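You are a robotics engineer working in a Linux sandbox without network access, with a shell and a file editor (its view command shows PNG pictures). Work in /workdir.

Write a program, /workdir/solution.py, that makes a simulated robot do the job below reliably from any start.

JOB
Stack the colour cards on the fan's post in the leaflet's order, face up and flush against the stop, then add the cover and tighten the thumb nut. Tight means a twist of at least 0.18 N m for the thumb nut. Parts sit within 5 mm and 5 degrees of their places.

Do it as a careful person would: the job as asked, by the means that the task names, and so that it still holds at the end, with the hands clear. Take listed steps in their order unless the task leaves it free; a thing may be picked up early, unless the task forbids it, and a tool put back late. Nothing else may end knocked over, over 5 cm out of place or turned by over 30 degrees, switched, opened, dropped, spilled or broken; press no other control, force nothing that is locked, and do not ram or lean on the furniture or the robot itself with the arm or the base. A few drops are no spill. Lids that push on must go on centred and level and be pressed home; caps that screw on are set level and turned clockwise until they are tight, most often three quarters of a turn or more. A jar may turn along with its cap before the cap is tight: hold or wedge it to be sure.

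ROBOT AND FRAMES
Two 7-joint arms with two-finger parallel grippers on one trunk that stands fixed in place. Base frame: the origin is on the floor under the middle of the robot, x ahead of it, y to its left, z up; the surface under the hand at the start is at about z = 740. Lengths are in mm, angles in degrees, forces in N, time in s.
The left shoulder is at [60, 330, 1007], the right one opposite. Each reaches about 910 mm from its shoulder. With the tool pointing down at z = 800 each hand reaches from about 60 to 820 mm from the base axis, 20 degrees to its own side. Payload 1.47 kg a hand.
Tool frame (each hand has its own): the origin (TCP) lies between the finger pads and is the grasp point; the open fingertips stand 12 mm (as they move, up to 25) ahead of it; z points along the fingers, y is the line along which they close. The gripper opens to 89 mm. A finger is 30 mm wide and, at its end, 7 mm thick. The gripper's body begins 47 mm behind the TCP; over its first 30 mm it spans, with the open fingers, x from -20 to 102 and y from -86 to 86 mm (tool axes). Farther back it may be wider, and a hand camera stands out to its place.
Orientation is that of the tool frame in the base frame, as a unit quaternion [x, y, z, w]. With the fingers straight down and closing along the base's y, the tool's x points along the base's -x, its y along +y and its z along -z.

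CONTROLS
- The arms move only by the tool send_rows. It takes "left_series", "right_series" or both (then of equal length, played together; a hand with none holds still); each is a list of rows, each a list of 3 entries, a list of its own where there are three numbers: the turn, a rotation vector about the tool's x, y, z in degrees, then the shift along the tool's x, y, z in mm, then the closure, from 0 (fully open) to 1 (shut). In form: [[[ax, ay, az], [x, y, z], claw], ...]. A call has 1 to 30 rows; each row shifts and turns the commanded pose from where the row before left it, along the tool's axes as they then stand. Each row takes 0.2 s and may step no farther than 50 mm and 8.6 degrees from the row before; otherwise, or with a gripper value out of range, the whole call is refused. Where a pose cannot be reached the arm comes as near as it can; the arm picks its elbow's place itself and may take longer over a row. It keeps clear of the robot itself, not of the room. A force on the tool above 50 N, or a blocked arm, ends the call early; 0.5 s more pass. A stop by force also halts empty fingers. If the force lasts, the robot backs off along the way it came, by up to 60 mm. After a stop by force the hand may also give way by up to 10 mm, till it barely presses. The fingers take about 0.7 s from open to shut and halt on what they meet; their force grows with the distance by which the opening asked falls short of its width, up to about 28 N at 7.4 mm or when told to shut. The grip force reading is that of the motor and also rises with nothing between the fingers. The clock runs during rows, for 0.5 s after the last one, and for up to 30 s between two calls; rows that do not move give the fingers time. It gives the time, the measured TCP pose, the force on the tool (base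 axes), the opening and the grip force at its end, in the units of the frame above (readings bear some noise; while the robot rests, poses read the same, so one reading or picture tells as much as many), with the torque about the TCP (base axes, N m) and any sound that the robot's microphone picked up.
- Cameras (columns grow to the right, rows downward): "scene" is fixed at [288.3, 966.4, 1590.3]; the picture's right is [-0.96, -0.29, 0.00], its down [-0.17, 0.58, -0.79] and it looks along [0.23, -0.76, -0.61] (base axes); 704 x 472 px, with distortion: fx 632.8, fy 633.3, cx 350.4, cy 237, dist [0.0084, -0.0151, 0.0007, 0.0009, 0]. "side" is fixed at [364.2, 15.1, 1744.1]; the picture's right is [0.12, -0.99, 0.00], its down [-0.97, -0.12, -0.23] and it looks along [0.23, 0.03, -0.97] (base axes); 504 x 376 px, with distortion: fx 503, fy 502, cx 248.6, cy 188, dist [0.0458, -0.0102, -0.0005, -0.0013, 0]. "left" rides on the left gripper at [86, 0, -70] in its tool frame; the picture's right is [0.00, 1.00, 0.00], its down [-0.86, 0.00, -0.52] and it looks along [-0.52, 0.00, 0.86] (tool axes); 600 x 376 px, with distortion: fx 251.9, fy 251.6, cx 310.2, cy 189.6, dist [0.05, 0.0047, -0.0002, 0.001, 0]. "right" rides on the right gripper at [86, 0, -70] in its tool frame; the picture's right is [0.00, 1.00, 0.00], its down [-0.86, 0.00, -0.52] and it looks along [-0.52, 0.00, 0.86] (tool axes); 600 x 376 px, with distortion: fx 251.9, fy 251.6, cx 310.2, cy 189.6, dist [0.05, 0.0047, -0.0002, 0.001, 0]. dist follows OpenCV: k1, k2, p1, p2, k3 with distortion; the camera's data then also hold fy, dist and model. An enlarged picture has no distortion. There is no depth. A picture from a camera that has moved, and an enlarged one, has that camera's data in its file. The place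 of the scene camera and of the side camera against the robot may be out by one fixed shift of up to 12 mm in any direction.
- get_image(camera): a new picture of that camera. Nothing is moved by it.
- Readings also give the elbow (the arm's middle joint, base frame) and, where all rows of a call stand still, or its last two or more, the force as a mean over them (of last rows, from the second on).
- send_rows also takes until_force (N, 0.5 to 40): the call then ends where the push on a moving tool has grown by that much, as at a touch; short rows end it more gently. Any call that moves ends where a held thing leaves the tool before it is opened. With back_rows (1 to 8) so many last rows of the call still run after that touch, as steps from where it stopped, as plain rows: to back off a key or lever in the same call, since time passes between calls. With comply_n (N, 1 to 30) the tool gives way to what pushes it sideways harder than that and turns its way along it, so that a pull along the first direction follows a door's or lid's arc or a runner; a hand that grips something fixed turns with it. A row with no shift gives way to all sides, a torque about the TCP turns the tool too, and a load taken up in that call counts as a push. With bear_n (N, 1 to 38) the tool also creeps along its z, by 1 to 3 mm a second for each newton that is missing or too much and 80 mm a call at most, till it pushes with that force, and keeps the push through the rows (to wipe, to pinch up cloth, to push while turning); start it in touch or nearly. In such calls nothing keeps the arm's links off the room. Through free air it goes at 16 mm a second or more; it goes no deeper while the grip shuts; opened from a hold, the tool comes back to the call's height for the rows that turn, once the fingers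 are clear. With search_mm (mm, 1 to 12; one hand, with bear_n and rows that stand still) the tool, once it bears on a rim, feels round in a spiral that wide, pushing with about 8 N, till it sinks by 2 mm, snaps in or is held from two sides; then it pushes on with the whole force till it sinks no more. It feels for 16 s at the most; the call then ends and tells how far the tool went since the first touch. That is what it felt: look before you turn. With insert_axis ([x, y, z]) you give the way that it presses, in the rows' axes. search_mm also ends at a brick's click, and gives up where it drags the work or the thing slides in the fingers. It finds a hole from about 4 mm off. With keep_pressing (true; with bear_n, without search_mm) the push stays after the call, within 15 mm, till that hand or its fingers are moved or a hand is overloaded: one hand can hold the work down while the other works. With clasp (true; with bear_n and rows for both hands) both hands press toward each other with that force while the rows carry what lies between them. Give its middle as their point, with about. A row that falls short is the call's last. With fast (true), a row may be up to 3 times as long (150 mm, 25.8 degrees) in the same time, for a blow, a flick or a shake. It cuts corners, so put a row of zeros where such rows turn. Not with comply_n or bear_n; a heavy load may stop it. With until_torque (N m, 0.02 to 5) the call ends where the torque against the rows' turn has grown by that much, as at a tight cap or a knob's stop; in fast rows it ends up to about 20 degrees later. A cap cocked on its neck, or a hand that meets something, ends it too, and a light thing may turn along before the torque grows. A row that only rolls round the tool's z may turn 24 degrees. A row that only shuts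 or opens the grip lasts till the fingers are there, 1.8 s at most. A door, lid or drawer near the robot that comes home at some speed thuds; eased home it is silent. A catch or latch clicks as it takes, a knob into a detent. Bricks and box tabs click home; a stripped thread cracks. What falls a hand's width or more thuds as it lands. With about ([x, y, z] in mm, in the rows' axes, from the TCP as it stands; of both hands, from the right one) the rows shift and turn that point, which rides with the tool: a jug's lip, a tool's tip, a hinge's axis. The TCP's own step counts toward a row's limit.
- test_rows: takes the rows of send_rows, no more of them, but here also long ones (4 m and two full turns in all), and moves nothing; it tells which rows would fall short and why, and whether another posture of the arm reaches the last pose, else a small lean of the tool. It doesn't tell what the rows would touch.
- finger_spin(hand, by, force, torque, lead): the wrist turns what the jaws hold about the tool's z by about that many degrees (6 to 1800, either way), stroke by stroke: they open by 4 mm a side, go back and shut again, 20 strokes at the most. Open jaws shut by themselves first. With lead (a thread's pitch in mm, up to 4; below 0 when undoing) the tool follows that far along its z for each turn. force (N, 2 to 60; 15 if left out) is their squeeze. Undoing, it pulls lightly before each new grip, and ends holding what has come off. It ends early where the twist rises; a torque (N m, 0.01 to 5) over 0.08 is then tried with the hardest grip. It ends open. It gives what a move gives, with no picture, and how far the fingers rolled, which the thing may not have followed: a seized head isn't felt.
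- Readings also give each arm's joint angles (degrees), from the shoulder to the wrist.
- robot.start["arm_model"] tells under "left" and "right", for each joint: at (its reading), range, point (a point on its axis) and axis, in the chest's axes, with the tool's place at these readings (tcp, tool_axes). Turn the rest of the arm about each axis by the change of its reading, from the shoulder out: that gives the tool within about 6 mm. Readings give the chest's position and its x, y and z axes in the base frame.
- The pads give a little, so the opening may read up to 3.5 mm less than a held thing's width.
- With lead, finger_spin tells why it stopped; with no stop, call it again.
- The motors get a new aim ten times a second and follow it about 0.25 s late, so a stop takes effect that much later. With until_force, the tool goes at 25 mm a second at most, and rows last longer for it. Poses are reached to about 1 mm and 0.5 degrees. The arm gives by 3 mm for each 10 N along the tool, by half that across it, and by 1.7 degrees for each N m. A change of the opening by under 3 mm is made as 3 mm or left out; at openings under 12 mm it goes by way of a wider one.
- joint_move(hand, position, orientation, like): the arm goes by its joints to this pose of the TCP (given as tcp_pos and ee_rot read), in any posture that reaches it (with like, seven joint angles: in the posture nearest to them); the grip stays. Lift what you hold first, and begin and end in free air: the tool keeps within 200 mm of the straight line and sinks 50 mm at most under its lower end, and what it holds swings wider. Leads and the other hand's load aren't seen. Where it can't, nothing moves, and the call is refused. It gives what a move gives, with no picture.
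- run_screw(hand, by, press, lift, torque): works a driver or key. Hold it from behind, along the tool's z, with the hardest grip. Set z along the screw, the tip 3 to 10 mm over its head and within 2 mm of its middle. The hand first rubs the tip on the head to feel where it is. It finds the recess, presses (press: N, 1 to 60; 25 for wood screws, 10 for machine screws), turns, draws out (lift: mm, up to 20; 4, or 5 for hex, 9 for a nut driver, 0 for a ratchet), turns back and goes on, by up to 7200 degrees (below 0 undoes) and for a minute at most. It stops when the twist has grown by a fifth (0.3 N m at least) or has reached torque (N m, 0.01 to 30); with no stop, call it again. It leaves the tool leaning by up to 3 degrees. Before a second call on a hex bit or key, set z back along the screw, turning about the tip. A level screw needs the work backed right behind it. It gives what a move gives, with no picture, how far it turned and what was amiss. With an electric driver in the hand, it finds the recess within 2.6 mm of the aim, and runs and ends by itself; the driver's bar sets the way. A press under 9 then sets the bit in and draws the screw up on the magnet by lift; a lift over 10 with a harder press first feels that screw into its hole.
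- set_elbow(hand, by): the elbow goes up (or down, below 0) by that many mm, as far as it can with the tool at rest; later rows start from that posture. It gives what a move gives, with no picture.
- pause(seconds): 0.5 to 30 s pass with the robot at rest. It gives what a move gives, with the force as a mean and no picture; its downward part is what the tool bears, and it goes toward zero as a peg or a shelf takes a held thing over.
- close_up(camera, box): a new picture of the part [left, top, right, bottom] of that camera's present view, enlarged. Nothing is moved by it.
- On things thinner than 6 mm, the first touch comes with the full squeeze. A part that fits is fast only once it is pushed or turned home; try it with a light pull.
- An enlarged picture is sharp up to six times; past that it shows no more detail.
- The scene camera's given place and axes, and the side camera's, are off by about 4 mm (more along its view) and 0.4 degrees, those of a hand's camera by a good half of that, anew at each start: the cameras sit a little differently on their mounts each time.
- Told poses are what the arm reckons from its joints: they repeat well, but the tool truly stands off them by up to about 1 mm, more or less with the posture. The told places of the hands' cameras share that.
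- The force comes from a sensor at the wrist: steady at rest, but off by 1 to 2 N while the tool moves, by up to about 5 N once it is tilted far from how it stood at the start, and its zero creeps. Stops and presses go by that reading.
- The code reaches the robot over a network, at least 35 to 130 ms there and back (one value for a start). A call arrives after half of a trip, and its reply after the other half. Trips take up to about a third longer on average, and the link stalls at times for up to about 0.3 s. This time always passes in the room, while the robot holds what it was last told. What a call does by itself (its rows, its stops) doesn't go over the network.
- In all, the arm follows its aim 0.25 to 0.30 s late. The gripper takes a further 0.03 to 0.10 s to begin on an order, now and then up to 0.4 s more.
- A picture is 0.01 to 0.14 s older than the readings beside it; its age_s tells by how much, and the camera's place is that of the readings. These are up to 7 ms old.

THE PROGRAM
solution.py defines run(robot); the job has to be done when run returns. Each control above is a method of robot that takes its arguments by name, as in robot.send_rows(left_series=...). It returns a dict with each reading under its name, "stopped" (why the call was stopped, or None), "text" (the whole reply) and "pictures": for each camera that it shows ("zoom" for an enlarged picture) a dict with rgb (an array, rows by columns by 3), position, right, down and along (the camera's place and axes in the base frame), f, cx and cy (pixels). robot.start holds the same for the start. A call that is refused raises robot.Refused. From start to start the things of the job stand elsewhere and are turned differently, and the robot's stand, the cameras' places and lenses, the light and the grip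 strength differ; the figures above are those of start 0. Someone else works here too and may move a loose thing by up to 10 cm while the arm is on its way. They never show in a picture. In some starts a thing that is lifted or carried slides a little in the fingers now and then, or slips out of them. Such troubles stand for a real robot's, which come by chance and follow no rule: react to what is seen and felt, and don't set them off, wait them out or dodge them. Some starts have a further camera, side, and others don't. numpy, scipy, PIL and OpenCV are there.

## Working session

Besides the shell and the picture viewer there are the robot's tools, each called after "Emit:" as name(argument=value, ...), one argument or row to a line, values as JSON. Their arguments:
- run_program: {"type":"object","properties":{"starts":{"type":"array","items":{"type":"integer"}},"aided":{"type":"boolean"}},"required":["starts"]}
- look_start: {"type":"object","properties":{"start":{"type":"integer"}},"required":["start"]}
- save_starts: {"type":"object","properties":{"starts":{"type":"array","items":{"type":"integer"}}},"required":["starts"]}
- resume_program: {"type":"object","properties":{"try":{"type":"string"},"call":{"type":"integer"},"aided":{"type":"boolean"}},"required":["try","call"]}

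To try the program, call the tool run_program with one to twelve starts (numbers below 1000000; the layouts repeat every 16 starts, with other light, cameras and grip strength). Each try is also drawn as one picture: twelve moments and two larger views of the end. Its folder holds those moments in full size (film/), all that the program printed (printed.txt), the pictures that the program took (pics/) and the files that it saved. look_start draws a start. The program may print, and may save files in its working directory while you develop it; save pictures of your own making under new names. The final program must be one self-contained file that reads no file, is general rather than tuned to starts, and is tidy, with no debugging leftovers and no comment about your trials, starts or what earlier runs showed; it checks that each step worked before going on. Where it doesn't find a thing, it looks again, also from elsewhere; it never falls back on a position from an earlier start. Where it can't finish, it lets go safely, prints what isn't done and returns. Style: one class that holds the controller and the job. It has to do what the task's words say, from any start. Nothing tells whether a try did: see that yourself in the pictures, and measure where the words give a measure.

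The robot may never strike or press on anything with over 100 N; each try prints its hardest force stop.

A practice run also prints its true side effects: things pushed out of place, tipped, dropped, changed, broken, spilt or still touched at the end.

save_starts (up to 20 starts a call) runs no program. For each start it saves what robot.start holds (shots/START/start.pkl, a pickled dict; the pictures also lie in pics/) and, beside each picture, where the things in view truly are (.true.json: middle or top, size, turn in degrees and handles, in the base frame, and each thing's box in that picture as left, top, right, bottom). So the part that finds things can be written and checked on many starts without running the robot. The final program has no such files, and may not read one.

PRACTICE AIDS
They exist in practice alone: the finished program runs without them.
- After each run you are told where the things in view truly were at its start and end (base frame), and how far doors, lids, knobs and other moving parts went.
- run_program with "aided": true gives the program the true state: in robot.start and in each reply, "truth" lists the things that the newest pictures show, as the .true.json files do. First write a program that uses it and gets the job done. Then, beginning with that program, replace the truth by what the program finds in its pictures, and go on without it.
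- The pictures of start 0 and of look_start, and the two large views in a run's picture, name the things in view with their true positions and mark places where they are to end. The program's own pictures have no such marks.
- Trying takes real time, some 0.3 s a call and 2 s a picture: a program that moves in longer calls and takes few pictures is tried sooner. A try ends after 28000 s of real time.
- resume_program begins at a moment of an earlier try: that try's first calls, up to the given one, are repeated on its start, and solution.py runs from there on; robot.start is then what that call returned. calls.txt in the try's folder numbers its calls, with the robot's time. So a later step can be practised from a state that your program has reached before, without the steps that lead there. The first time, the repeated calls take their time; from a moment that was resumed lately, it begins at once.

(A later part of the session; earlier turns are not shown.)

Emit:
run_program(
  starts=[16,17,20,22,23,24,25,26,27,28,29,31],
  aided=true,
)

```text
start 16: the program ran to its end; ended at 291 s after 244 calls; force stops 0; side effects: fan nut is still touched; picture: runs/011_start16/film.png
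truly, at the start (base frame, mm): blue colour card middle [554.0, -205.0, 763.0], turned -90.0 degrees; teal colour card middle [626.0, 245.0, 763.0], turned -90.0 degrees; green colour card middle [698.0, -205.0, 763.0], turned -90.0 degrees; yellow colour card middle [482.0, 245.0, 763.0], turned -90.0 degrees; orange colour card middle [698.0, 245.0, 763.0], turned -90.0 degrees; red colour card middle [626.0, -205.0, 763.0], turned -90.0 degrees; pink colour card middle [554.0, 245.0, 763.0], turned -90.0 degrees; grey colour card middle [482.0, -205.0, 763.0], turned -90.0 degrees; fan cover middle [685.0, 20.0, 763.0], turned -90.0 degrees; thumb nut middle [512.0, 49.0, 759.0], turned -96.0 degrees; fan back middle [580.0, 20.0, 779.0], turned -90.0 degrees; colour fan board middle [590.0, 20.0, 750.0], turned -90.0 degrees; grey t-shirt middle [552.0, 548.0, 781.0], its own corners (two of the hem, then the upper outer ends) [[684.0, 547.0, 743.0], [537.0, 524.0, 742.0], [649.0, 653.0, 741.0], [637.0, 482.0, 741.0]], the middle of its top edge [423.0, 573.0, 747.0], 13% lying open
truly, at the end (base frame, mm): blue colour card middle [580.0, 21.0, 763.0], turned -90.0 degrees; teal colour card middle [579.0, 21.0, 767.0], turned -90.0 degrees; green colour card middle [580.0, 21.0, 771.0], turned -90.0 degrees; yellow colour card middle [580.0, 21.0, 775.0], turned -90.0 degrees; orange colour card middle [580.0, 20.0, 778.0], turned -90.0 degrees; red colour card middle [580.0, 21.0, 782.0], turned -90.0 degrees; pink colour card middle [580.0, 21.0, 786.0], turned -90.0 degrees; grey colour card middle [579.0, 21.0, 790.0], turned -90.0 degrees; fan cover middle [579.0, 21.0, 794.0], turned -90.0 degrees; thumb nut middle [580.0, 81.0, 839.0], turned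 -96.0 degrees; fan back middle [579.0, 21.0, 779.0], turned -90.0 degrees; colour fan board middle [590.0, 20.0, 750.0], turned -90.0 degrees; leaflet middle [867.0, 105.0, 873.0], turned -93.0 degrees

start 17: the program ran to its end; ended at 281 s after 243 calls; force stops 0; side effects: fan nut is still touched; picture: runs/011_start17/film.png
truly, at the start (base frame, mm): blue colour card middle [504.0, -305.0, 763.0], turned -90.0 degrees; teal colour card middle [576.0, 145.0, 763.0], turned -90.0 degrees; green colour card middle [648.0, -305.0, 763.0], turned -90.0 degrees; yellow colour card middle [432.0, 145.0, 763.0], turned -90.0 degrees; orange colour card middle [648.0, 145.0, 763.0], turned -90.0 degrees; red colour card middle [576.0, -305.0, 763.0], turned -90.0 degrees; pink colour card middle [504.0, 145.0, 763.0], turned -90.0 degrees; grey colour card middle [432.0, -305.0, 763.0], turned -90.0 degrees; fan cover middle [635.0, -80.0, 763.0], turned -90.0 degrees; thumb nut middle [451.0, -187.0, 759.0], turned -114.0 degrees; fan back middle [530.0, -80.0, 779.0], turned -90.0 degrees; colour fan board middle [540.0, -80.0, 750.0], turned -90.0 degrees; grey t-shirt middle [502.0, 448.0, 781.0], its own corners (two of the hem, then the upper outer ends) [[634.0, 447.0, 743.0], [487.0, 424.0, 742.0], [599.0, 553.0, 741.0], [588.0, 382.0, 741.0]], the middle of its top edge [373.0, 473.0, 747.0], 13% lying open; leaflet middle [836.0, -136.0, 873.0], turned -95.0 degrees
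truly, at the end (base frame, mm): blue colour card middle [531.0, -79.0, 763.0], turned -90.0 degrees; teal colour card middle [532.0, -80.0, 767.0], turned -90.0 degrees; green colour card middle [532.0, -80.0, 771.0], turned -90.0 degrees; yellow colour card middle [532.0, -80.0, 775.0], turned -89.0 degrees; orange colour card middle [532.0, -80.0, 778.0], turned -89.0 degrees; red colour card middle [532.0, -80.0, 782.0], turned -90.0 degrees; pink colour card middle [531.0, -80.0, 786.0], turned -90.0 degrees; grey colour card middle [532.0, -80.0, 790.0], turned -89.0 degrees; fan cover middle [532.0, -80.0, 794.0], turned -89.0 degrees; thumb nut middle [531.0, -20.0, 837.0], turned -113.0 degrees; fan back middle [531.0, -80.0, 779.0], turned -90.0 degrees; colour fan board middle [540.0, -80.0, 750.0], turned -90.0 degrees; grey t-shirt middle [502.0, 448.0, 781.0], its own corners (two of the hem, then the upper outer ends) [[634.0, 447.0, 743.0], [487.0, 424.0, 742.0], [599.0, 553.0, 741.0], [588.0, 382.0, 741.0]], the middle of its top edge [373.0, 473.0, 747.0], 13% lying open; leaflet middle [836.0, -136.0, 873.0], turned -95.0 degrees

start 20: the program ran to its end; ended at 294 s after 246 calls; force stops 0; side effects: fan nut is still touched; picture: runs/011_start20/film.png
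truly, at the start (base frame, mm): blue colour card middle [604.0, -205.0, 763.0], turned -90.0 degrees; teal colour card middle [676.0, 245.0, 763.0], turned -90.0 degrees; green colour card middle [748.0, -205.0, 763.0], turned -90.0 degrees; yellow colour card middle [532.0, 245.0, 763.0], turned -90.0 degrees; orange colour card middle [748.0, 245.0, 763.0], turned -90.0 degrees; red colour card middle [676.0, -205.0, 763.0], turned -90.0 degrees; pink colour card middle [604.0, 245.0, 763.0], turned -90.0 degrees; grey colour card middle [532.0, -205.0, 763.0], turned -90.0 degrees; fan cover middle [735.0, 20.0, 763.0], turned -90.0 degrees; thumb nut middle [564.0, -77.0, 759.0], turned 54.0 degrees; fan back middle [630.0, 20.0, 779.0], turned -90.0 degrees; colour fan board middle [640.0, 20.0, 750.0], turned -90.0 degrees
truly, at the end (base frame, mm): blue colour card middle [631.0, 21.0, 763.0], turned -90.0 degrees; teal colour card middle [632.0, 21.0, 767.0], turned -89.0 degrees; green colour card middle [632.0, 21.0, 771.0], turned -89.0 degrees; yellow colour card middle [634.0, 21.0, 775.0], turned -86.0 degrees; orange colour card middle [634.0, 21.0, 778.0], turned -87.0 degrees; red colour card middle [633.0, 21.0, 782.0], turned -87.0 degrees; pink colour card middle [631.0, 21.0, 786.0], turned -90.0 degrees; grey colour card middle [631.0, 21.0, 790.0], turned -90.0 degrees; fan cover middle [632.0, 21.0, 794.0], turned -88.0 degrees; thumb nut middle [630.0, 81.0, 838.0], turned 55.0 degrees; fan back middle [631.0, 21.0, 779.0], turned -90.0 degrees; colour fan board middle [640.0, 20.0, 750.0], turned -90.0 degrees; leaflet middle [927.0, 30.0, 873.0], turned -93.0 degrees

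start 22: the program ran to its end; ended at 294 s after 261 calls; force stops 0; side effects: fan nut is still touched; picture: runs/011_start22/film.png
truly, at the start (base frame, mm): blue colour card middle [454.0, -155.0, 763.0], turned -90.0 degrees; teal colour card middle [526.0, 295.0, 763.0], turned -90.0 degrees; green colour card middle [598.0, -155.0, 763.0], turned -90.0 degrees; yellow colour card middle [382.0, 295.0, 763.0], turned -90.0 degrees; orange colour card middle [598.0, 295.0, 763.0], turned -90.0 degrees; red colour card middle [526.0, -155.0, 763.0], turned -90.0 degrees; pink colour card middle [454.0, 295.0, 763.0], turned -90.0 degrees; grey colour card middle [382.0, -155.0, 763.0], turned -90.0 degrees; fan cover middle [585.0, 70.0, 763.0], turned -90.0 degrees; thumb nut middle [348.0, 13.0, 759.0], turned -142.0 degrees; fan back middle [480.0, 70.0, 779.0], turned -90.0 degrees; colour fan board middle [490.0, 70.0, 750.0], turned -90.0 degrees
truly, at the end (base frame, mm): blue colour card middle [480.0, 69.0, 763.0], turned -90.0 degrees; teal colour card middle [480.0, 69.0, 767.0], turned -90.0 degrees; green colour card middle [480.0, 69.0, 771.0], turned -90.0 degrees; yellow colour card middle [480.0, 69.0, 775.0], turned -90.0 degrees; orange colour card middle [481.0, 69.0, 778.0], turned -90.0 degrees; red colour card middle [481.0, 70.0, 782.0], turned -90.0 degrees; pink colour card middle [481.0, 70.0, 786.0], turned -90.0 degrees; grey colour card middle [480.0, 70.0, 790.0], turned -90.0 degrees; fan cover middle [481.0, 70.0, 794.0], turned -90.0 degrees; thumb nut middle [480.0, 131.0, 839.0], turned -142.0 degrees; fan back middle [480.0, 70.0, 779.0], turned -90.0 degrees; colour fan board middle [490.0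, 70.0, 750.0], turned -90.0 degrees; leaflet middle [774.0, -19.0, 873.0], turned -85.0 degrees

start 23: the program ran to its end; ended at 298 s after 244 calls; force stops 0; side effects: fan nut is still touched; picture: runs/011_start23/film.png
truly, at the start (base frame, mm): blue colour card middle [604.0, -255.0, 763.0], turned -90.0 degrees; teal colour card middle [676.0, 195.0, 763.0], turned -90.0 degrees; green colour card middle [748.0, -255.0, 763.0], turned -90.0 degrees; yellow colour card middle [532.0, 195.0, 763.0], turned -90.0 degrees; orange colour card middle [748.0, 195.0, 763.0], turned -90.0 degrees; red colour card middle [676.0, -255.0, 763.0], turned -90.0 degrees; pink colour card middle [604.0, 195.0, 763.0], turned -90.0 degrees; grey colour card middle [532.0, -255.0, 763.0], turned -90.0 degrees; fan cover middle [735.0, -30.0, 763.0], turned -90.0 degrees; thumb nut middle [506.0, -59.0, 759.0], turned 166.0 degrees; fan back middle [630.0, -30.0, 779.0], turned -90.0 degrees; colour fan board middle [640.0, -30.0, 750.0], turned -90.0 degrees; grey t-shirt middle [602.0, 498.0, 781.0], its own corners (two of the hem, then the upper outer ends) [[734.0, 497.0, 743.0], [587.0, 474.0, 742.0], [699.0, 603.0, 741.0], [687.0, 432.0, 741.0]], the middle of its top edge [473.0, 523.0, 747.0], 13% lying open
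truly, at the end (base frame, mm): blue colour card middle [631.0, -29.0, 763.0], turned -89.0 degrees; teal colour card middle [631.0, -29.0, 767.0], turned -89.0 degrees; green colour card middle [632.0, -30.0, 771.0], turned -89.0 degrees; yellow colour card middle [632.0, -30.0, 775.0], turned -89.0 degrees; orange colour card middle [630.0, -29.0, 778.0], turned -90.0 degrees; red colour card middle [630.0, -29.0, 782.0], turned -90.0 degrees; pink colour card middle [631.0, -29.0, 786.0], turned -90.0 degrees; grey colour card middle [632.0, -29.0, 790.0], turned -89.0 degrees; fan cover middle [631.0, -29.0, 794.0], turned -89.0 degrees; thumb nut middle [631.0, 32.0, 838.0], turned 166.0 degrees; fan back middle [631.0, -29.0, 779.0], turned -90.0 degrees; colour fan board middle [640.0, -30.0, 750.0], turned -90.0 degrees; leaflet middle [952.0, -94.0, 873.0], turned -94.0 degrees

start 24: the program ran to its end; ended at 305 s after 245 calls; force stops 0; side effects: fan nut is still touched; picture: runs/011_start24/film.png
truly, at the start (base frame, mm): blue colour card middle [604.0, -205.0, 763.0], turned -90.0 degrees; teal colour card middle [676.0, 245.0, 763.0], turned -90.0 degrees; green colour card middle [748.0, -205.0, 763.0], turned -90.0 degrees; yellow colour card middle [532.0, 245.0, 763.0], turned -90.0 degrees; orange colour card middle [748.0, 245.0, 763.0], turned -90.0 degrees; red colour card middle [676.0, -205.0, 763.0], turned -90.0 degrees; pink colour card middle [604.0, 245.0, 763.0], turned -90.0 degrees; grey colour card middle [532.0, -205.0, 763.0], turned -90.0 degrees; fan cover middle [735.0, 20.0, 763.0], turned -90.0 degrees; thumb nut middle [512.0, -80.0, 759.0], turned 89.0 degrees; fan back middle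 [630.0, 20.0, 779.0], turned -90.0 degrees; colour fan board middle [640.0, 20.0, 750.0], turned -90.0 degrees
truly, at the end (base frame, mm): blue colour card middle [630.0, 20.0, 763.0], turned -90.0 degrees; teal colour card middle [631.0, 20.0, 767.0], turned -89.0 degrees; green colour card middle [630.0, 20.0, 771.0], turned -90.0 degrees; yellow colour card middle [631.0, 20.0, 775.0], turned -90.0 degrees; orange colour card middle [630.0, 20.0, 778.0], turned -90.0 degrees; red colour card middle [631.0, 20.0, 782.0], turned -90.0 degrees; pink colour card middle [630.0, 20.0, 786.0], turned -90.0 degrees; grey colour card middle [631.0, 20.0, 790.0], turned -90.0 degrees; fan cover middle [631.0, 20.0, 794.0], turned -90.0 degrees; thumb nut middle [631.0, 80.0, 839.0], turned 89.0 degrees; fan back middle [630.0, 20.0, 779.0], turned -90.0 degrees; colour fan board middle [640.0, 20.0, 750.0], turned -90.0 degrees; leaflet middle [953.0, 32.0, 873.0], turned -81.0 degrees

start 25: the program ran to its end; ended at 308 s after 248 calls; force stops 0; side effects: fan nut is still touched; picture: runs/011_start25/film.png
truly, at the start (base frame, mm): blue colour card middle [554.0, -205.0, 763.0], turned -90.0 degrees; teal colour card middle [626.0, 245.0, 763.0], turned -90.0 degrees; green colour card middle [698.0, -205.0, 763.0], turned -90.0 degrees; yellow colour card middle [482.0, 245.0, 763.0], turned -90.0 degrees; orange colour card middle [698.0, 245.0, 763.0], turned -90.0 degrees; red colour card middle [626.0, -205.0, 763.0], turned -90.0 degrees; pink colour card middle [554.0, 245.0, 763.0], turned -90.0 degrees; grey colour card middle [482.0, -205.0, 763.0], turned -90.0 degrees; fan cover middle [685.0, 20.0, 763.0],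 turned -90.0 degrees; thumb nut middle [455.0, 39.0, 759.0], turned 159.0 degrees; fan back middle [580.0, 20.0, 779.0], turned -90.0 degrees; colour fan board middle [590.0, 20.0, 750.0], turned -90.0 degrees
truly, at the end (base frame, mm): blue colour card middle [580.0, 20.0, 763.0], turned -90.0 degrees; teal colour card middle [580.0, 20.0, 767.0], turned -90.0 degrees; green colour card middle [581.0, 20.0, 771.0], turned -90.0 degrees; yellow colour card middle [581.0, 20.0, 775.0], turned -90.0 degrees; orange colour card middle [580.0, 20.0, 778.0], turned -90.0 degrees; red colour card middle [581.0, 20.0, 782.0], turned -90.0 degrees; pink colour card middle [580.0, 20.0, 786.0], turned -90.0 degrees; grey colour card middle [580.0, 20.0, 790.0], turned -90.0 degrees; fan cover middle [580.0, 20.0, 794.0], turned -90.0 degrees; thumb nut middle [580.0, 80.0, 838.0], turned 158.0 degrees; fan back middle [580.0, 20.0, 779.0], turned -90.0 degrees; colour fan board middle [590.0, 20.0, 750.0], turned -90.0 degrees; leaflet middle [896.0, 40.0, 873.0], turned -81.0 degrees

start 26: the program ran to its end; ended at 269 s after 244 calls; force stops 0; side effects: fan nut is still touched; picture: runs/011_start26/film.png
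truly, at the start (base frame, mm): blue colour card middle [504.0, -305.0, 763.0], turned -90.0 degrees; teal colour card middle [576.0, 145.0, 763.0], turned -90.0 degrees; green colour card middle [648.0, -305.0, 763.0], turned -90.0 degrees; yellow colour card middle [432.0, 145.0, 763.0], turned -90.0 degrees; orange colour card middle [648.0, 145.0, 763.0], turned -90.0 degrees; red colour card middle [576.0, -305.0, 763.0], turned -90.0 degrees; pink colour card middle [504.0, 145.0, 763.0], turned -90.0 degrees; grey colour card middle [432.0, -305.0, 763.0], turned -90.0 degrees; fan cover middle [635.0, -80.0, 763.0], turned -90.0 degrees; thumb nut middle [425.0, -124.0, 759.0], turned 19.0 degrees; fan back middle [530.0, -80.0, 779.0], turned -90.0 degrees; colour fan board middle [540.0, -80.0, 750.0], turned -90.0 degrees; grey t-shirt middle [502.0, 448.0, 781.0], its own corners (two of the hem, then the upper outer ends) [[634.0, 447.0, 743.0], [487.0, 424.0, 742.0], [599.0, 553.0, 741.0], [588.0, 382.0, 741.0]], the middle of its top edge [373.0, 473.0, 747.0], 13% lying open
truly, at the end (base frame, mm): blue colour card middle [530.0, -80.0, 763.0], turned -90.0 degrees; teal colour card middle [531.0, -79.0, 767.0], turned -90.0 degrees; green colour card middle [530.0, -80.0, 771.0], turned -90.0 degrees; yellow colour card middle [530.0, -80.0, 775.0], turned -90.0 degrees; orange colour card middle [530.0, -79.0, 778.0], turned -90.0 degrees; red colour card middle [530.0, -79.0, 782.0], turned -90.0 degrees; pink colour card middle [530.0, -79.0, 786.0], turned -90.0 degrees; grey colour card middle [530.0, -79.0, 790.0], turned -90.0 degrees; fan cover middle [531.0, -79.0, 794.0], turned -90.0 degrees; thumb nut middle [531.0, -18.0, 840.0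], turned 21.0 degrees; fan back middle [530.0, -79.0, 779.0], turned -90.0 degrees; colour fan board middle [540.0, -80.0, 750.0], turned -90.0 degrees; grey t-shirt middle [502.0, 448.0, 781.0], its own corners (two of the hem, then the upper outer ends) [[634.0, 447.0, 743.0], [487.0, 424.0, 742.0], [599.0, 553.0, 741.0], [588.0, 382.0, 741.0]], the middle of its top edge [373.0, 473.0, 747.0], 13% lying open; leaflet middle [841.0, -96.0, 873.0], turned -84.0 degrees

start 27: the program ran to its end; ended at 287 s after 251 calls; force stops 0; side effects: fan nut is still touched; picture: runs/011_start27/film.png
truly, at the start (base frame, mm): blue colour card middle [504.0, -305.0, 763.0], turned -90.0 degrees; teal colour card middle [576.0, 145.0, 763.0], turned -90.0 degrees; green colour card middle [648.0, -305.0, 763.0], turned -90.0 degrees; yellow colour card middle [432.0, 145.0, 763.0], turned -90.0 degrees; orange colour card middle [648.0, 145.0, 763.0], turned -90.0 degrees; red colour card middle [576.0, -305.0, 763.0], turned -90.0 degrees; pink colour card middle [504.0, 145.0, 763.0], turned -90.0 degrees; grey colour card middle [432.0, -305.0, 763.0], turned -90.0 degrees; fan cover middle [635.0, -80.0, 763.0], turned -90.0 degrees; thumb nut middle [460.0, -103.0, 759.0], turned -93.0 degrees; fan back middle [530.0, -80.0, 779.0], turned -90.0 degrees; colour fan board middle [540.0, -80.0, 750.0], turned -90.0 degrees; grey t-shirt middle [502.0, 448.0, 781.0], its own corners (two of the hem, then the upper outer ends) [[634.0, 447.0, 743.0], [487.0, 424.0, 742.0], [599.0, 553.0, 741.0], [588.0, 382.0, 741.0]], the middle of its top edge [373.0, 473.0, 747.0], 13% lying open
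truly, at the end (base frame, mm): blue colour card middle [530.0, -80.0, 763.0], turned -90.0 degrees; teal colour card middle [531.0, -79.0, 767.0], turned -89.0 degrees; green colour card middle [532.0, -80.0, 771.0], turned -89.0 degrees; yellow colour card middle [531.0, -80.0, 775.0], turned -90.0 degrees; orange colour card middle [531.0, -80.0, 778.0], turned -90.0 degrees; red colour card middle [531.0, -79.0, 782.0], turned -89.0 degrees; pink colour card middle [531.0, -79.0, 786.0], turned -90.0 degrees; grey colour card middle [530.0, -79.0, 790.0], turned -90.0 degrees; fan cover middle [531.0, -79.0, 794.0], turned -90.0 degrees; thumb nut middle [531.0, -20.0, 838.0], turned -93.0 degrees; fan back middle [530.0, -79.0, 779.0], turned -90.0 degrees; colour fan board middle [540.0, -80.0, 750.0], turned -90.0 degrees; grey t-shirt middle [502.0, 448.0, 781.0], its own corners (two of the hem, then the upper outer ends) [[634.0, 447.0, 743.0], [487.0, 424.0, 742.0], [599.0, 553.0, 741.0], [588.0, 382.0, 741.0]], the middle of its top edge [373.0, 473.0, 747.0], 13% lying open; leaflet middle [864.0, -125.0, 873.0], turned -82.0 degrees

start 28: the program ran to its end; ended at 303 s after 241 calls; force stops 0; side effects: fan nut is still touched; picture: runs/011_start28/film.png
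truly, at the start (base frame, mm): blue colour card middle [504.0, -205.0, 763.0], turned -90.0 degrees; teal colour card middle [576.0, 245.0, 763.0], turned -90.0 degrees; green colour card middle [648.0, -205.0, 763.0], turned -90.0 degrees; yellow colour card middle [432.0, 245.0, 763.0], turned -90.0 degrees; orange colour card middle [648.0, 245.0, 763.0], turned -90.0 degrees; red colour card middle [576.0, -205.0, 763.0], turned -90.0 degrees; pink colour card middle [504.0, 245.0, 763.0], turned -90.0 degrees; grey colour card middle [432.0, -205.0, 763.0], turned -90.0 degrees; fan cover middle [635.0, 20.0, 763.0], turned -90.0 degrees; thumb nut middle [393.0, -20.0, 759.0], turned 128.0 degrees; fan back middle [530.0, 20.0, 779.0], turned -90.0 degrees; colour fan board middle [540.0, 20.0, 750.0], turned -90.0 degrees; grey t-shirt middle [502.0, 548.0, 781.0], its own corners (two of the hem, then the upper outer ends) [[634.0, 547.0, 743.0], [487.0, 524.0, 742.0], [599.0, 653.0, 741.0], [587.0, 482.0, 741.0]], the middle of its top edge [373.0, 573.0, 747.0], 13% lying open; leaflet middle [814.0, -41.0, 873.0], turned -90.0 degrees
truly, at the end (base frame, mm): blue colour card middle [530.0, 20.0, 763.0], turned -90.0 degrees; teal colour card middle [530.0, 20.0, 767.0], turned -90.0 degrees; green colour card middle [530.0, 20.0, 771.0], turned -90.0 degrees; yellow colour card middle [531.0, 20.0, 775.0], turned -89.0 degrees; orange colour card middle [531.0, 20.0, 778.0], turned -89.0 degrees; red colour card middle [530.0, 20.0, 782.0], turned -90.0 degrees; pink colour card middle [531.0, 20.0, 786.0], turned -90.0 degrees; grey colour card middle [529.0, 20.0, 790.0], turned -90.0 degrees; fan cover middle [530.0, 20.0, 794.0], turned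 -90.0 degrees; thumb nut middle [530.0, 80.0, 838.0], turned 127.0 degrees; fan back middle [530.0, 20.0, 779.0], turned -90.0 degrees; colour fan board middle [540.0, 20.0, 750.0], turned -90.0 degrees; leaflet middle [814.0, -41.0, 873.0], turned -90.0 degrees

start 29: the program ran to its end; ended at 301 s after 252 calls; force stops 0; side effects: fan nut is still touched; picture: runs/011_start29/film.png
truly, at the start (base frame, mm): blue colour card middle [554.0, -205.0, 763.0], turned -90.0 degrees; teal colour card middle [626.0, 245.0, 763.0], turned -90.0 degrees; green colour card middle [698.0, -205.0, 763.0], turned -90.0 degrees; yellow colour card middle [482.0, 245.0, 763.0], turned -90.0 degrees; orange colour card middle [698.0, 245.0, 763.0], turned -90.0 degrees; red colour card middle [626.0, -205.0, 763.0], turned -90.0 degrees; pink colour card middle [554.0, 245.0, 763.0], turned -90.0 degrees; grey colour card middle [482.0, -205.0, 763.0], turned -90.0 degrees; fan cover middle [685.0, 20.0, 763.0], turned -90.0 degrees; thumb nut middle [504.0, -94.0, 759.0], turned 93.0 degrees; fan back middle [580.0, 20.0, 779.0], turned -90.0 degrees; colour fan board middle [590.0, 20.0, 750.0], turned -90.0 degrees; leaflet middle [894.0, -15.0, 873.0], turned -95.0 degrees
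truly, at the end (base frame, mm): blue colour card middle [581.0, 20.0, 763.0], turned -89.0 degrees; teal colour card middle [582.0, 20.0, 767.0], turned -89.0 degrees; green colour card middle [582.0, 21.0, 771.0], turned -89.0 degrees; yellow colour card middle [582.0, 21.0, 775.0], turned -89.0 degrees; orange colour card middle [582.0, 20.0, 778.0], turned -89.0 degrees; red colour card middle [582.0, 20.0, 782.0], turned -89.0 degrees; pink colour card middle [581.0, 20.0, 786.0], turned -90.0 degrees; grey colour card middle [581.0, 20.0, 790.0], turned -90.0 degrees; fan cover middle [581.0, 20.0, 794.0], turned -90.0 degrees; thumb nut middle [582.0, 80.0, 839.0], turned 93.0 degrees; fan back middle [581.0, 20.0, 779.0], turned -90.0 degrees; colour fan board middle [590.0, 20.0, 750.0], turned -90.0 degrees; leaflet middle [894.0, -15.0, 873.0], turned -95.0 degrees

start 31: the program ran to its end; ended at 282 s after 241 calls; force stops 0; side effects: fan nut is still touched; picture: runs/011_start31/film.png
truly, at the start (base frame, mm): blue colour card middle [604.0, -155.0, 763.0], turned -90.0 degrees; teal colour card middle [676.0, 295.0, 763.0], turned -90.0 degrees; green colour card middle [748.0, -155.0, 763.0], turned -90.0 degrees; yellow colour card middle [532.0, 295.0, 763.0], turned -90.0 degrees; orange colour card middle [748.0, 295.0, 763.0], turned -90.0 degrees; red colour card middle [676.0, -155.0, 763.0], turned -90.0 degrees; pink colour card middle [604.0, 295.0, 763.0], turned -90.0 degrees; grey colour card middle [532.0, -155.0, 763.0], turned -90.0 degrees; fan cover middle [735.0, 70.0, 763.0], turned -90.0 degrees; thumb nut middle [524.0, 14.0, 759.0], turned -102.0 degrees; fan back middle [630.0, 70.0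, 779.0], turned -90.0 degrees; colour fan board middle [640.0, 70.0, 750.0], turned -90.0 degrees; grey t-shirt middle [603.0, 598.0, 781.0], its own corners (two of the hem, then the upper outer ends) [[734.0, 597.0, 743.0], [587.0, 574.0, 742.0], [700.0, 702.0, 741.0], [688.0, 531.0, 741.0]], the middle of its top edge [473.0, 623.0, 747.0], 13% lying open
truly, at the end (base frame, mm): blue colour card middle [630.0, 69.0, 763.0], turned -90.0 degrees; teal colour card middle [630.0, 70.0, 767.0], turned -90.0 degrees; green colour card middle [630.0, 70.0, 771.0], turned -90.0 degrees; yellow colour card middle [630.0, 70.0, 775.0], turned -90.0 degrees; orange colour card middle [630.0, 70.0, 778.0], turned -90.0 degrees; red colour card middle [630.0, 70.0, 782.0], turned -90.0 degrees; pink colour card middle [630.0, 70.0, 786.0], turned -90.0 degrees; grey colour card middle [631.0, 69.0, 790.0], turned -90.0 degrees; fan cover middle [631.0, 69.0, 794.0], turned -90.0 degrees; thumb nut middle [631.0, 131.0, 838.0], turned -104.0 degrees; fan back middle [630.0, 70.0, 779.0], turned -90.0 degrees; colour fan board middle [640.0, 70.0, 750.0], turned -90.0 degrees; leaflet middle [934.0, 21.0, 873.0], turned -97.0 degrees
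```

```bash
cd /workdir; for r in runs/011_*; do echo $r; grep -E 'MOVED|SLID|LOST|reach|\[.row' $r/out.txt | cut -c1-170 | head -8; done
```

```text
runs/011_start16
   17.6 right [ 546.9  -16.8 1023.8] far 39.6 op 88.8 F [0.3, 0.1, 0.0]  ['row 11 (row 11: joint 7 at its end (1 is at the shoulder); short by 39.0 mm and 1.0 degrees)'] 
   20.4 right [591.7  16.8 967.1] far 11.4 op 88.8 F [0.0, 0.3, 0.0]  ['row 7 (row 7: joint 7 at its end (1 is at the shoulder); short by 12.0 mm and 7.0 degrees)'] [-74.
runs/011_start17
   SLID
   SLID
runs/011_start20
   17.2 right [ 582.8  -38.8 1019.5] far 65.6 op 88.8 F [0.1, 0.2, 0.0]  ['row 10 (row 10: joint 7 at its end (1 is at the shoulder); short by 27.0 mm and 0.0 degrees)'] 
runs/011_start22
   SLID
   LOST {'name': 'red colour card', 'centre': [483.0, 39.0, 783.0], 'size': [160.0, 40.0, 4.0], 'yaw': -82.0, 'tilt': 0, 'foot_top_z': [781.0, 785.0]}
runs/011_start23
   11.5 right [ 600.2  -52.4 1024.7] far 25.0 op 88.8 F [-0.2, 0.1, -0.1]  ['row 11 (row 11: joint 7 at its end (1 is at the shoulder); short by 24.0 mm and 0.0 degrees)'
runs/011_start24
   16.9 right [ 583.1  -38.3 1019.2] far 65.1 op 88.8 F [0.3, -0.1, 0.0]  ['row 10 (row 10: joint 7 at its end (1 is at the shoulder); short by 26.0 mm and 0.0 degrees)']
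   SLID
   SLID
runs/011_start25
   17.4 right [ 547.2  -16.8 1021.8] far 39.8 op 88.7 F [-0.1, -0.1, 0.0]  ['row 11 (row 11: joint 7 at its end (1 is at the shoulder); short by 39.0 mm and 1.0 degrees)'
   19.5 right [593.5  17.1 967.3] far 10.2 op 88.7 F [-0.3, 0.3, 0.0]  ['row 7 (row 7: joint 7 at its end (1 is at the shoulder); short by 9.0 mm and 5.0 degrees)'] [-73.
runs/011_start26
   SLID
runs/011_start27
runs/011_start28
   17.7 right [ 505.1   -3.8 1026.5] far 24.5 op 88.8 F [0.1, 0.3, -0.1]  ['row 10 (row 10: joint 7 at its end (1 is at the shoulder); short by 25.0 mm and 0.0 degrees)']
   20.5 right [534.6  11.9 981.3] far 27.5 op 88.8 F [-0.8, -2.1, 1.3]  ['row 5 (row 5: joint 7 at its end (1 is at the shoulder); short by 4.0 mm and 3.0 degrees)'] [-73
runs/011_start29
   16.8 right [ 546.5  -19.  1021.9] far 42.1 op 88.8 F [-0.7, 0.4, -0.5]  ['row 10 (row 10: joint 7 at its end (1 is at the shoulder); short by 5.0 mm and 0.0 degrees)']
   18.9 right [591.4  15.3 969.5] far 13.6 op 88.8 F [-0.4, 0.0, 0.7]  ['row 7 (row 7: joint 7 at its end (1 is at the shoulder); short by 13.0 mm and 7.0 degrees)'] [-74
   SLID
runs/011_start31
   11.6 right [ 603.7   57.6 1026.9] far 14.2 op 88.9 F [0.0, 0.0, -0.3]  ['row 11 (row 11: the arm is stretched; short by 15.0 mm and 0.0 degrees)'] [34.3, 56.6, 5.9, 21
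   SLID
```

```bash
cd /workdir && ls && cat dev/motion.py
```

```text
dev
pics
runs
shots
solution.py
start0
tmp
import numpy as np, cv2, json
from scipy.spatial.transform import Rotation

UP = np.array([0.0, 0.0, 1.0])
HANDS = ("left", "right")
def turn(v): return Rotation.from_rotvec(np.asarray(v,float), degrees=True).as_matrix()
def turn_of(m): return Rotation.from_matrix(m).as_rotvec(degrees=True)
def wrap(a): return (a + 180.0) % 360.0 - 180.0
def heading(R): return np.degrees(np.arctan2(-R[0, 1], R[1, 1]))
def tool(yaw, lean=0.0, side=0.0):
    return turn([0, 0, yaw]) @ turn([side, -lean, 0]) @ np.diag([1.0, -1.0, -1.0])
def tip_reach(opening):
    return np.interp(opening, [0, 24, 38, 46, 56, 70, 88.7], [24.0, 24.8, 24.4, 23.5, 21.8, 18.5, 12.0])

import builtins
_f=open('out.txt','w')
def print(*a): builtins.print(*a,file=_f,flush=True)
class M:
    def __init__(s, robot):
        s.robot = robot; s.state = robot.start
        s.aim = {h: s.pose(h) for h in HANDS}; s.trust = {h: 1 for h in HANDS}
        s.claw = {h: 0.0 for h in HANDS}
        s.truth = {t['name']: t for t in robot.start.get('truth', [])}
        s.log=[]
    def pose(s, h):
        return np.array(s.state[h + '_tcp_pos'], float), Rotation.from_quat(s.state[h + '_ee_rot']).as_matrix()
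    def span(s, h, p, R):
        d = p - 246.6 * R[:, 2] - np.array([60, 330 if h == 'left' else -330, 1007.0])
        a = d @ R[:, 2]
        return np.hypot(np.linalg.norm(d - a * R[:, 2]) - 76, a)
    def note(s, h, r):
        s.state = r
        p, R = s.pose(h); ap, aR = s.aim[h]
        far=np.linalg.norm(p-ap)
        if r['stopped'] or far>3: print('   %.1f'%r['time'],h,p,'far %.1f'%far,'op',r[h+'_opening'],'F',r[h+'_contact_force'],(r['stopped'] or '')[:90],[v for k,v in r.items() if 'reach' in k],r[h+'_joint angles'])
        s.trust[h] = 1 if r['stopped'] or far>3 else min(s.trust[h] + 1, 4)
        k = 1.0 / s.trust[h]
        s.aim[h] = ap + k * (p - ap), turn(k * turn_of(R @ aR.T)) @ aR
        if r['stopped']: s.trust[h] = 0
        return r['stopped']
    def path(s, h, goals, step):
        p0, R0 = s.aim[h]; poses = []
        sign = s.robot.start['arm_model'][h]['axis'][6][2]; j7 = s.state[h + '_joint angles'][6]
        sh = np.array([60, 330 if h == 'left' else -330])
        az = lambda p: np.degrees(np.arctan2(p[1] - sh[1], p[0] - sh[0]))
        for p1, R1 in goals:
            d = wrap(heading(R1) - heading(R0)); drift = wrap(az(p1) - az(p0))
            if abs(d) > 20: d = min((d, d - 360, d + 360), key=lambda a: abs(j7 + sign * (a - drift)))
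            j7 += sign * (d - drift)
            rest = turn_of(turn([0, 0, -d]) @ R1 @ R0.T)
            n = int(max(1, np.ceil(np.linalg.norm(p1 - p0) / step), np.ceil((abs(d) + np.linalg.norm(rest)) / 8.3)))
            poses += [(p0 + (p1 - p0) * t, turn([0, 0, d * t]) @ turn(rest * t) @ R0) for t in np.arange(1, n + 1) / n]
            p0, R0 = p1, R1
        return poses
    def move(s, h, *goals, step=40, **k):
        poses = s.path(h, [(np.array(p,float),R) for p,R in goals], step)
        for i in range(0, len(poses), 30):
            rows = []; p0, R0 = s.aim[h]
            for p, R in poses[i:i + 30]:
                rows.append([turn_of(R0.T @ R).tolist(), (R0.T @ (p - p0)).tolist(), s.claw[h]]); p0, R0 = p, R
            s.aim[h] = p0, R0
            if s.note(h, s.robot.send_rows(**{h + '_series': rows}, **k)): return s.state['stopped']
    def home(s,h,p,yaw):
        side=1 if h=='left' else -1
        az=np.degrees(np.arctan2(p[1]-330*side,p[0]-60))
        like=[-side*az,-10,0,125,0,65,wrap(side*(yaw-az))]
        r=s.robot.joint_move(hand=h,position=list(map(float,p)),orientation=Rotation.from_matrix(tool(yaw)).as_quat().tolist(),like=list(map(float,like)))
        s.aim[h]=(np.array(p,float),tool(yaw)); s.trust[h]=3; s.note(h,r); print('   home',h,r['time'],r[h+'_joint angles'])
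    def settle(s, h, p, R, tol=0.4):
        t = p
        for i in range(4):
            if s.move(h, (t, R),step=10): return
            e = s.pose(h)[0] - p
            if np.hypot(*e[:2]) < tol: return
            t = p - 0.3 * e
    def jaws(s, h, mm, now=True):
        s.claw[h] = float(np.clip(1 - mm / 88.7, 0, 1))
        if now: s.note(h, s.robot.send_rows(**{h + '_series': [[[0, 0, 0], [0, 0, 0], s.claw[h]]]}))
        return s.state[h + '_opening']
    def pic(s, cam, tag, box=None):
        r = s.robot.get_image(camera=cam) if box is None else s.robot.close_up(camera=cam, box=[int(b) for b in box])
        p=r['pictures'][cam if box is None else 'zoom']
        for t in r.get('truth', []):
            o=s.truth.get(t['name'])
            s.truth[t['name']] = t
        h=cam if cam in HANDS else 'right'
        s.log.append(dict(tag=tag,cam=cam,zoom=box is not None,time=s.state['time'],tcp=s.state[h+'_tcp_pos'],q=s.state[h+'_ee_rot'],op=s.state[h+'_opening'],truth=r.get('truth',[]),pos=p['position'].tolist(),f=p['f']))
        json.dump(s.log,open('log.json','w'))
        return p
    def box(s,p,X,half):
        d=X-p['position']; u=p['cx']+p['f']*(d@p['right'])/(d@p['along']); v=p['cy']+p['f']*(d@p['down'])/(d@p['along'])
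        H,W=p['rgb'].shape[:2]; hh=half*H/W
        u=np.clip(u,half,W-half); v=np.clip(v,hh,H-hh)
        return [u-half,v-hh,u+half,v+hh]
    def T(s,n):
        return [t for k,t in s.truth.items() if n in k and 'shirt' not in k][0]
```

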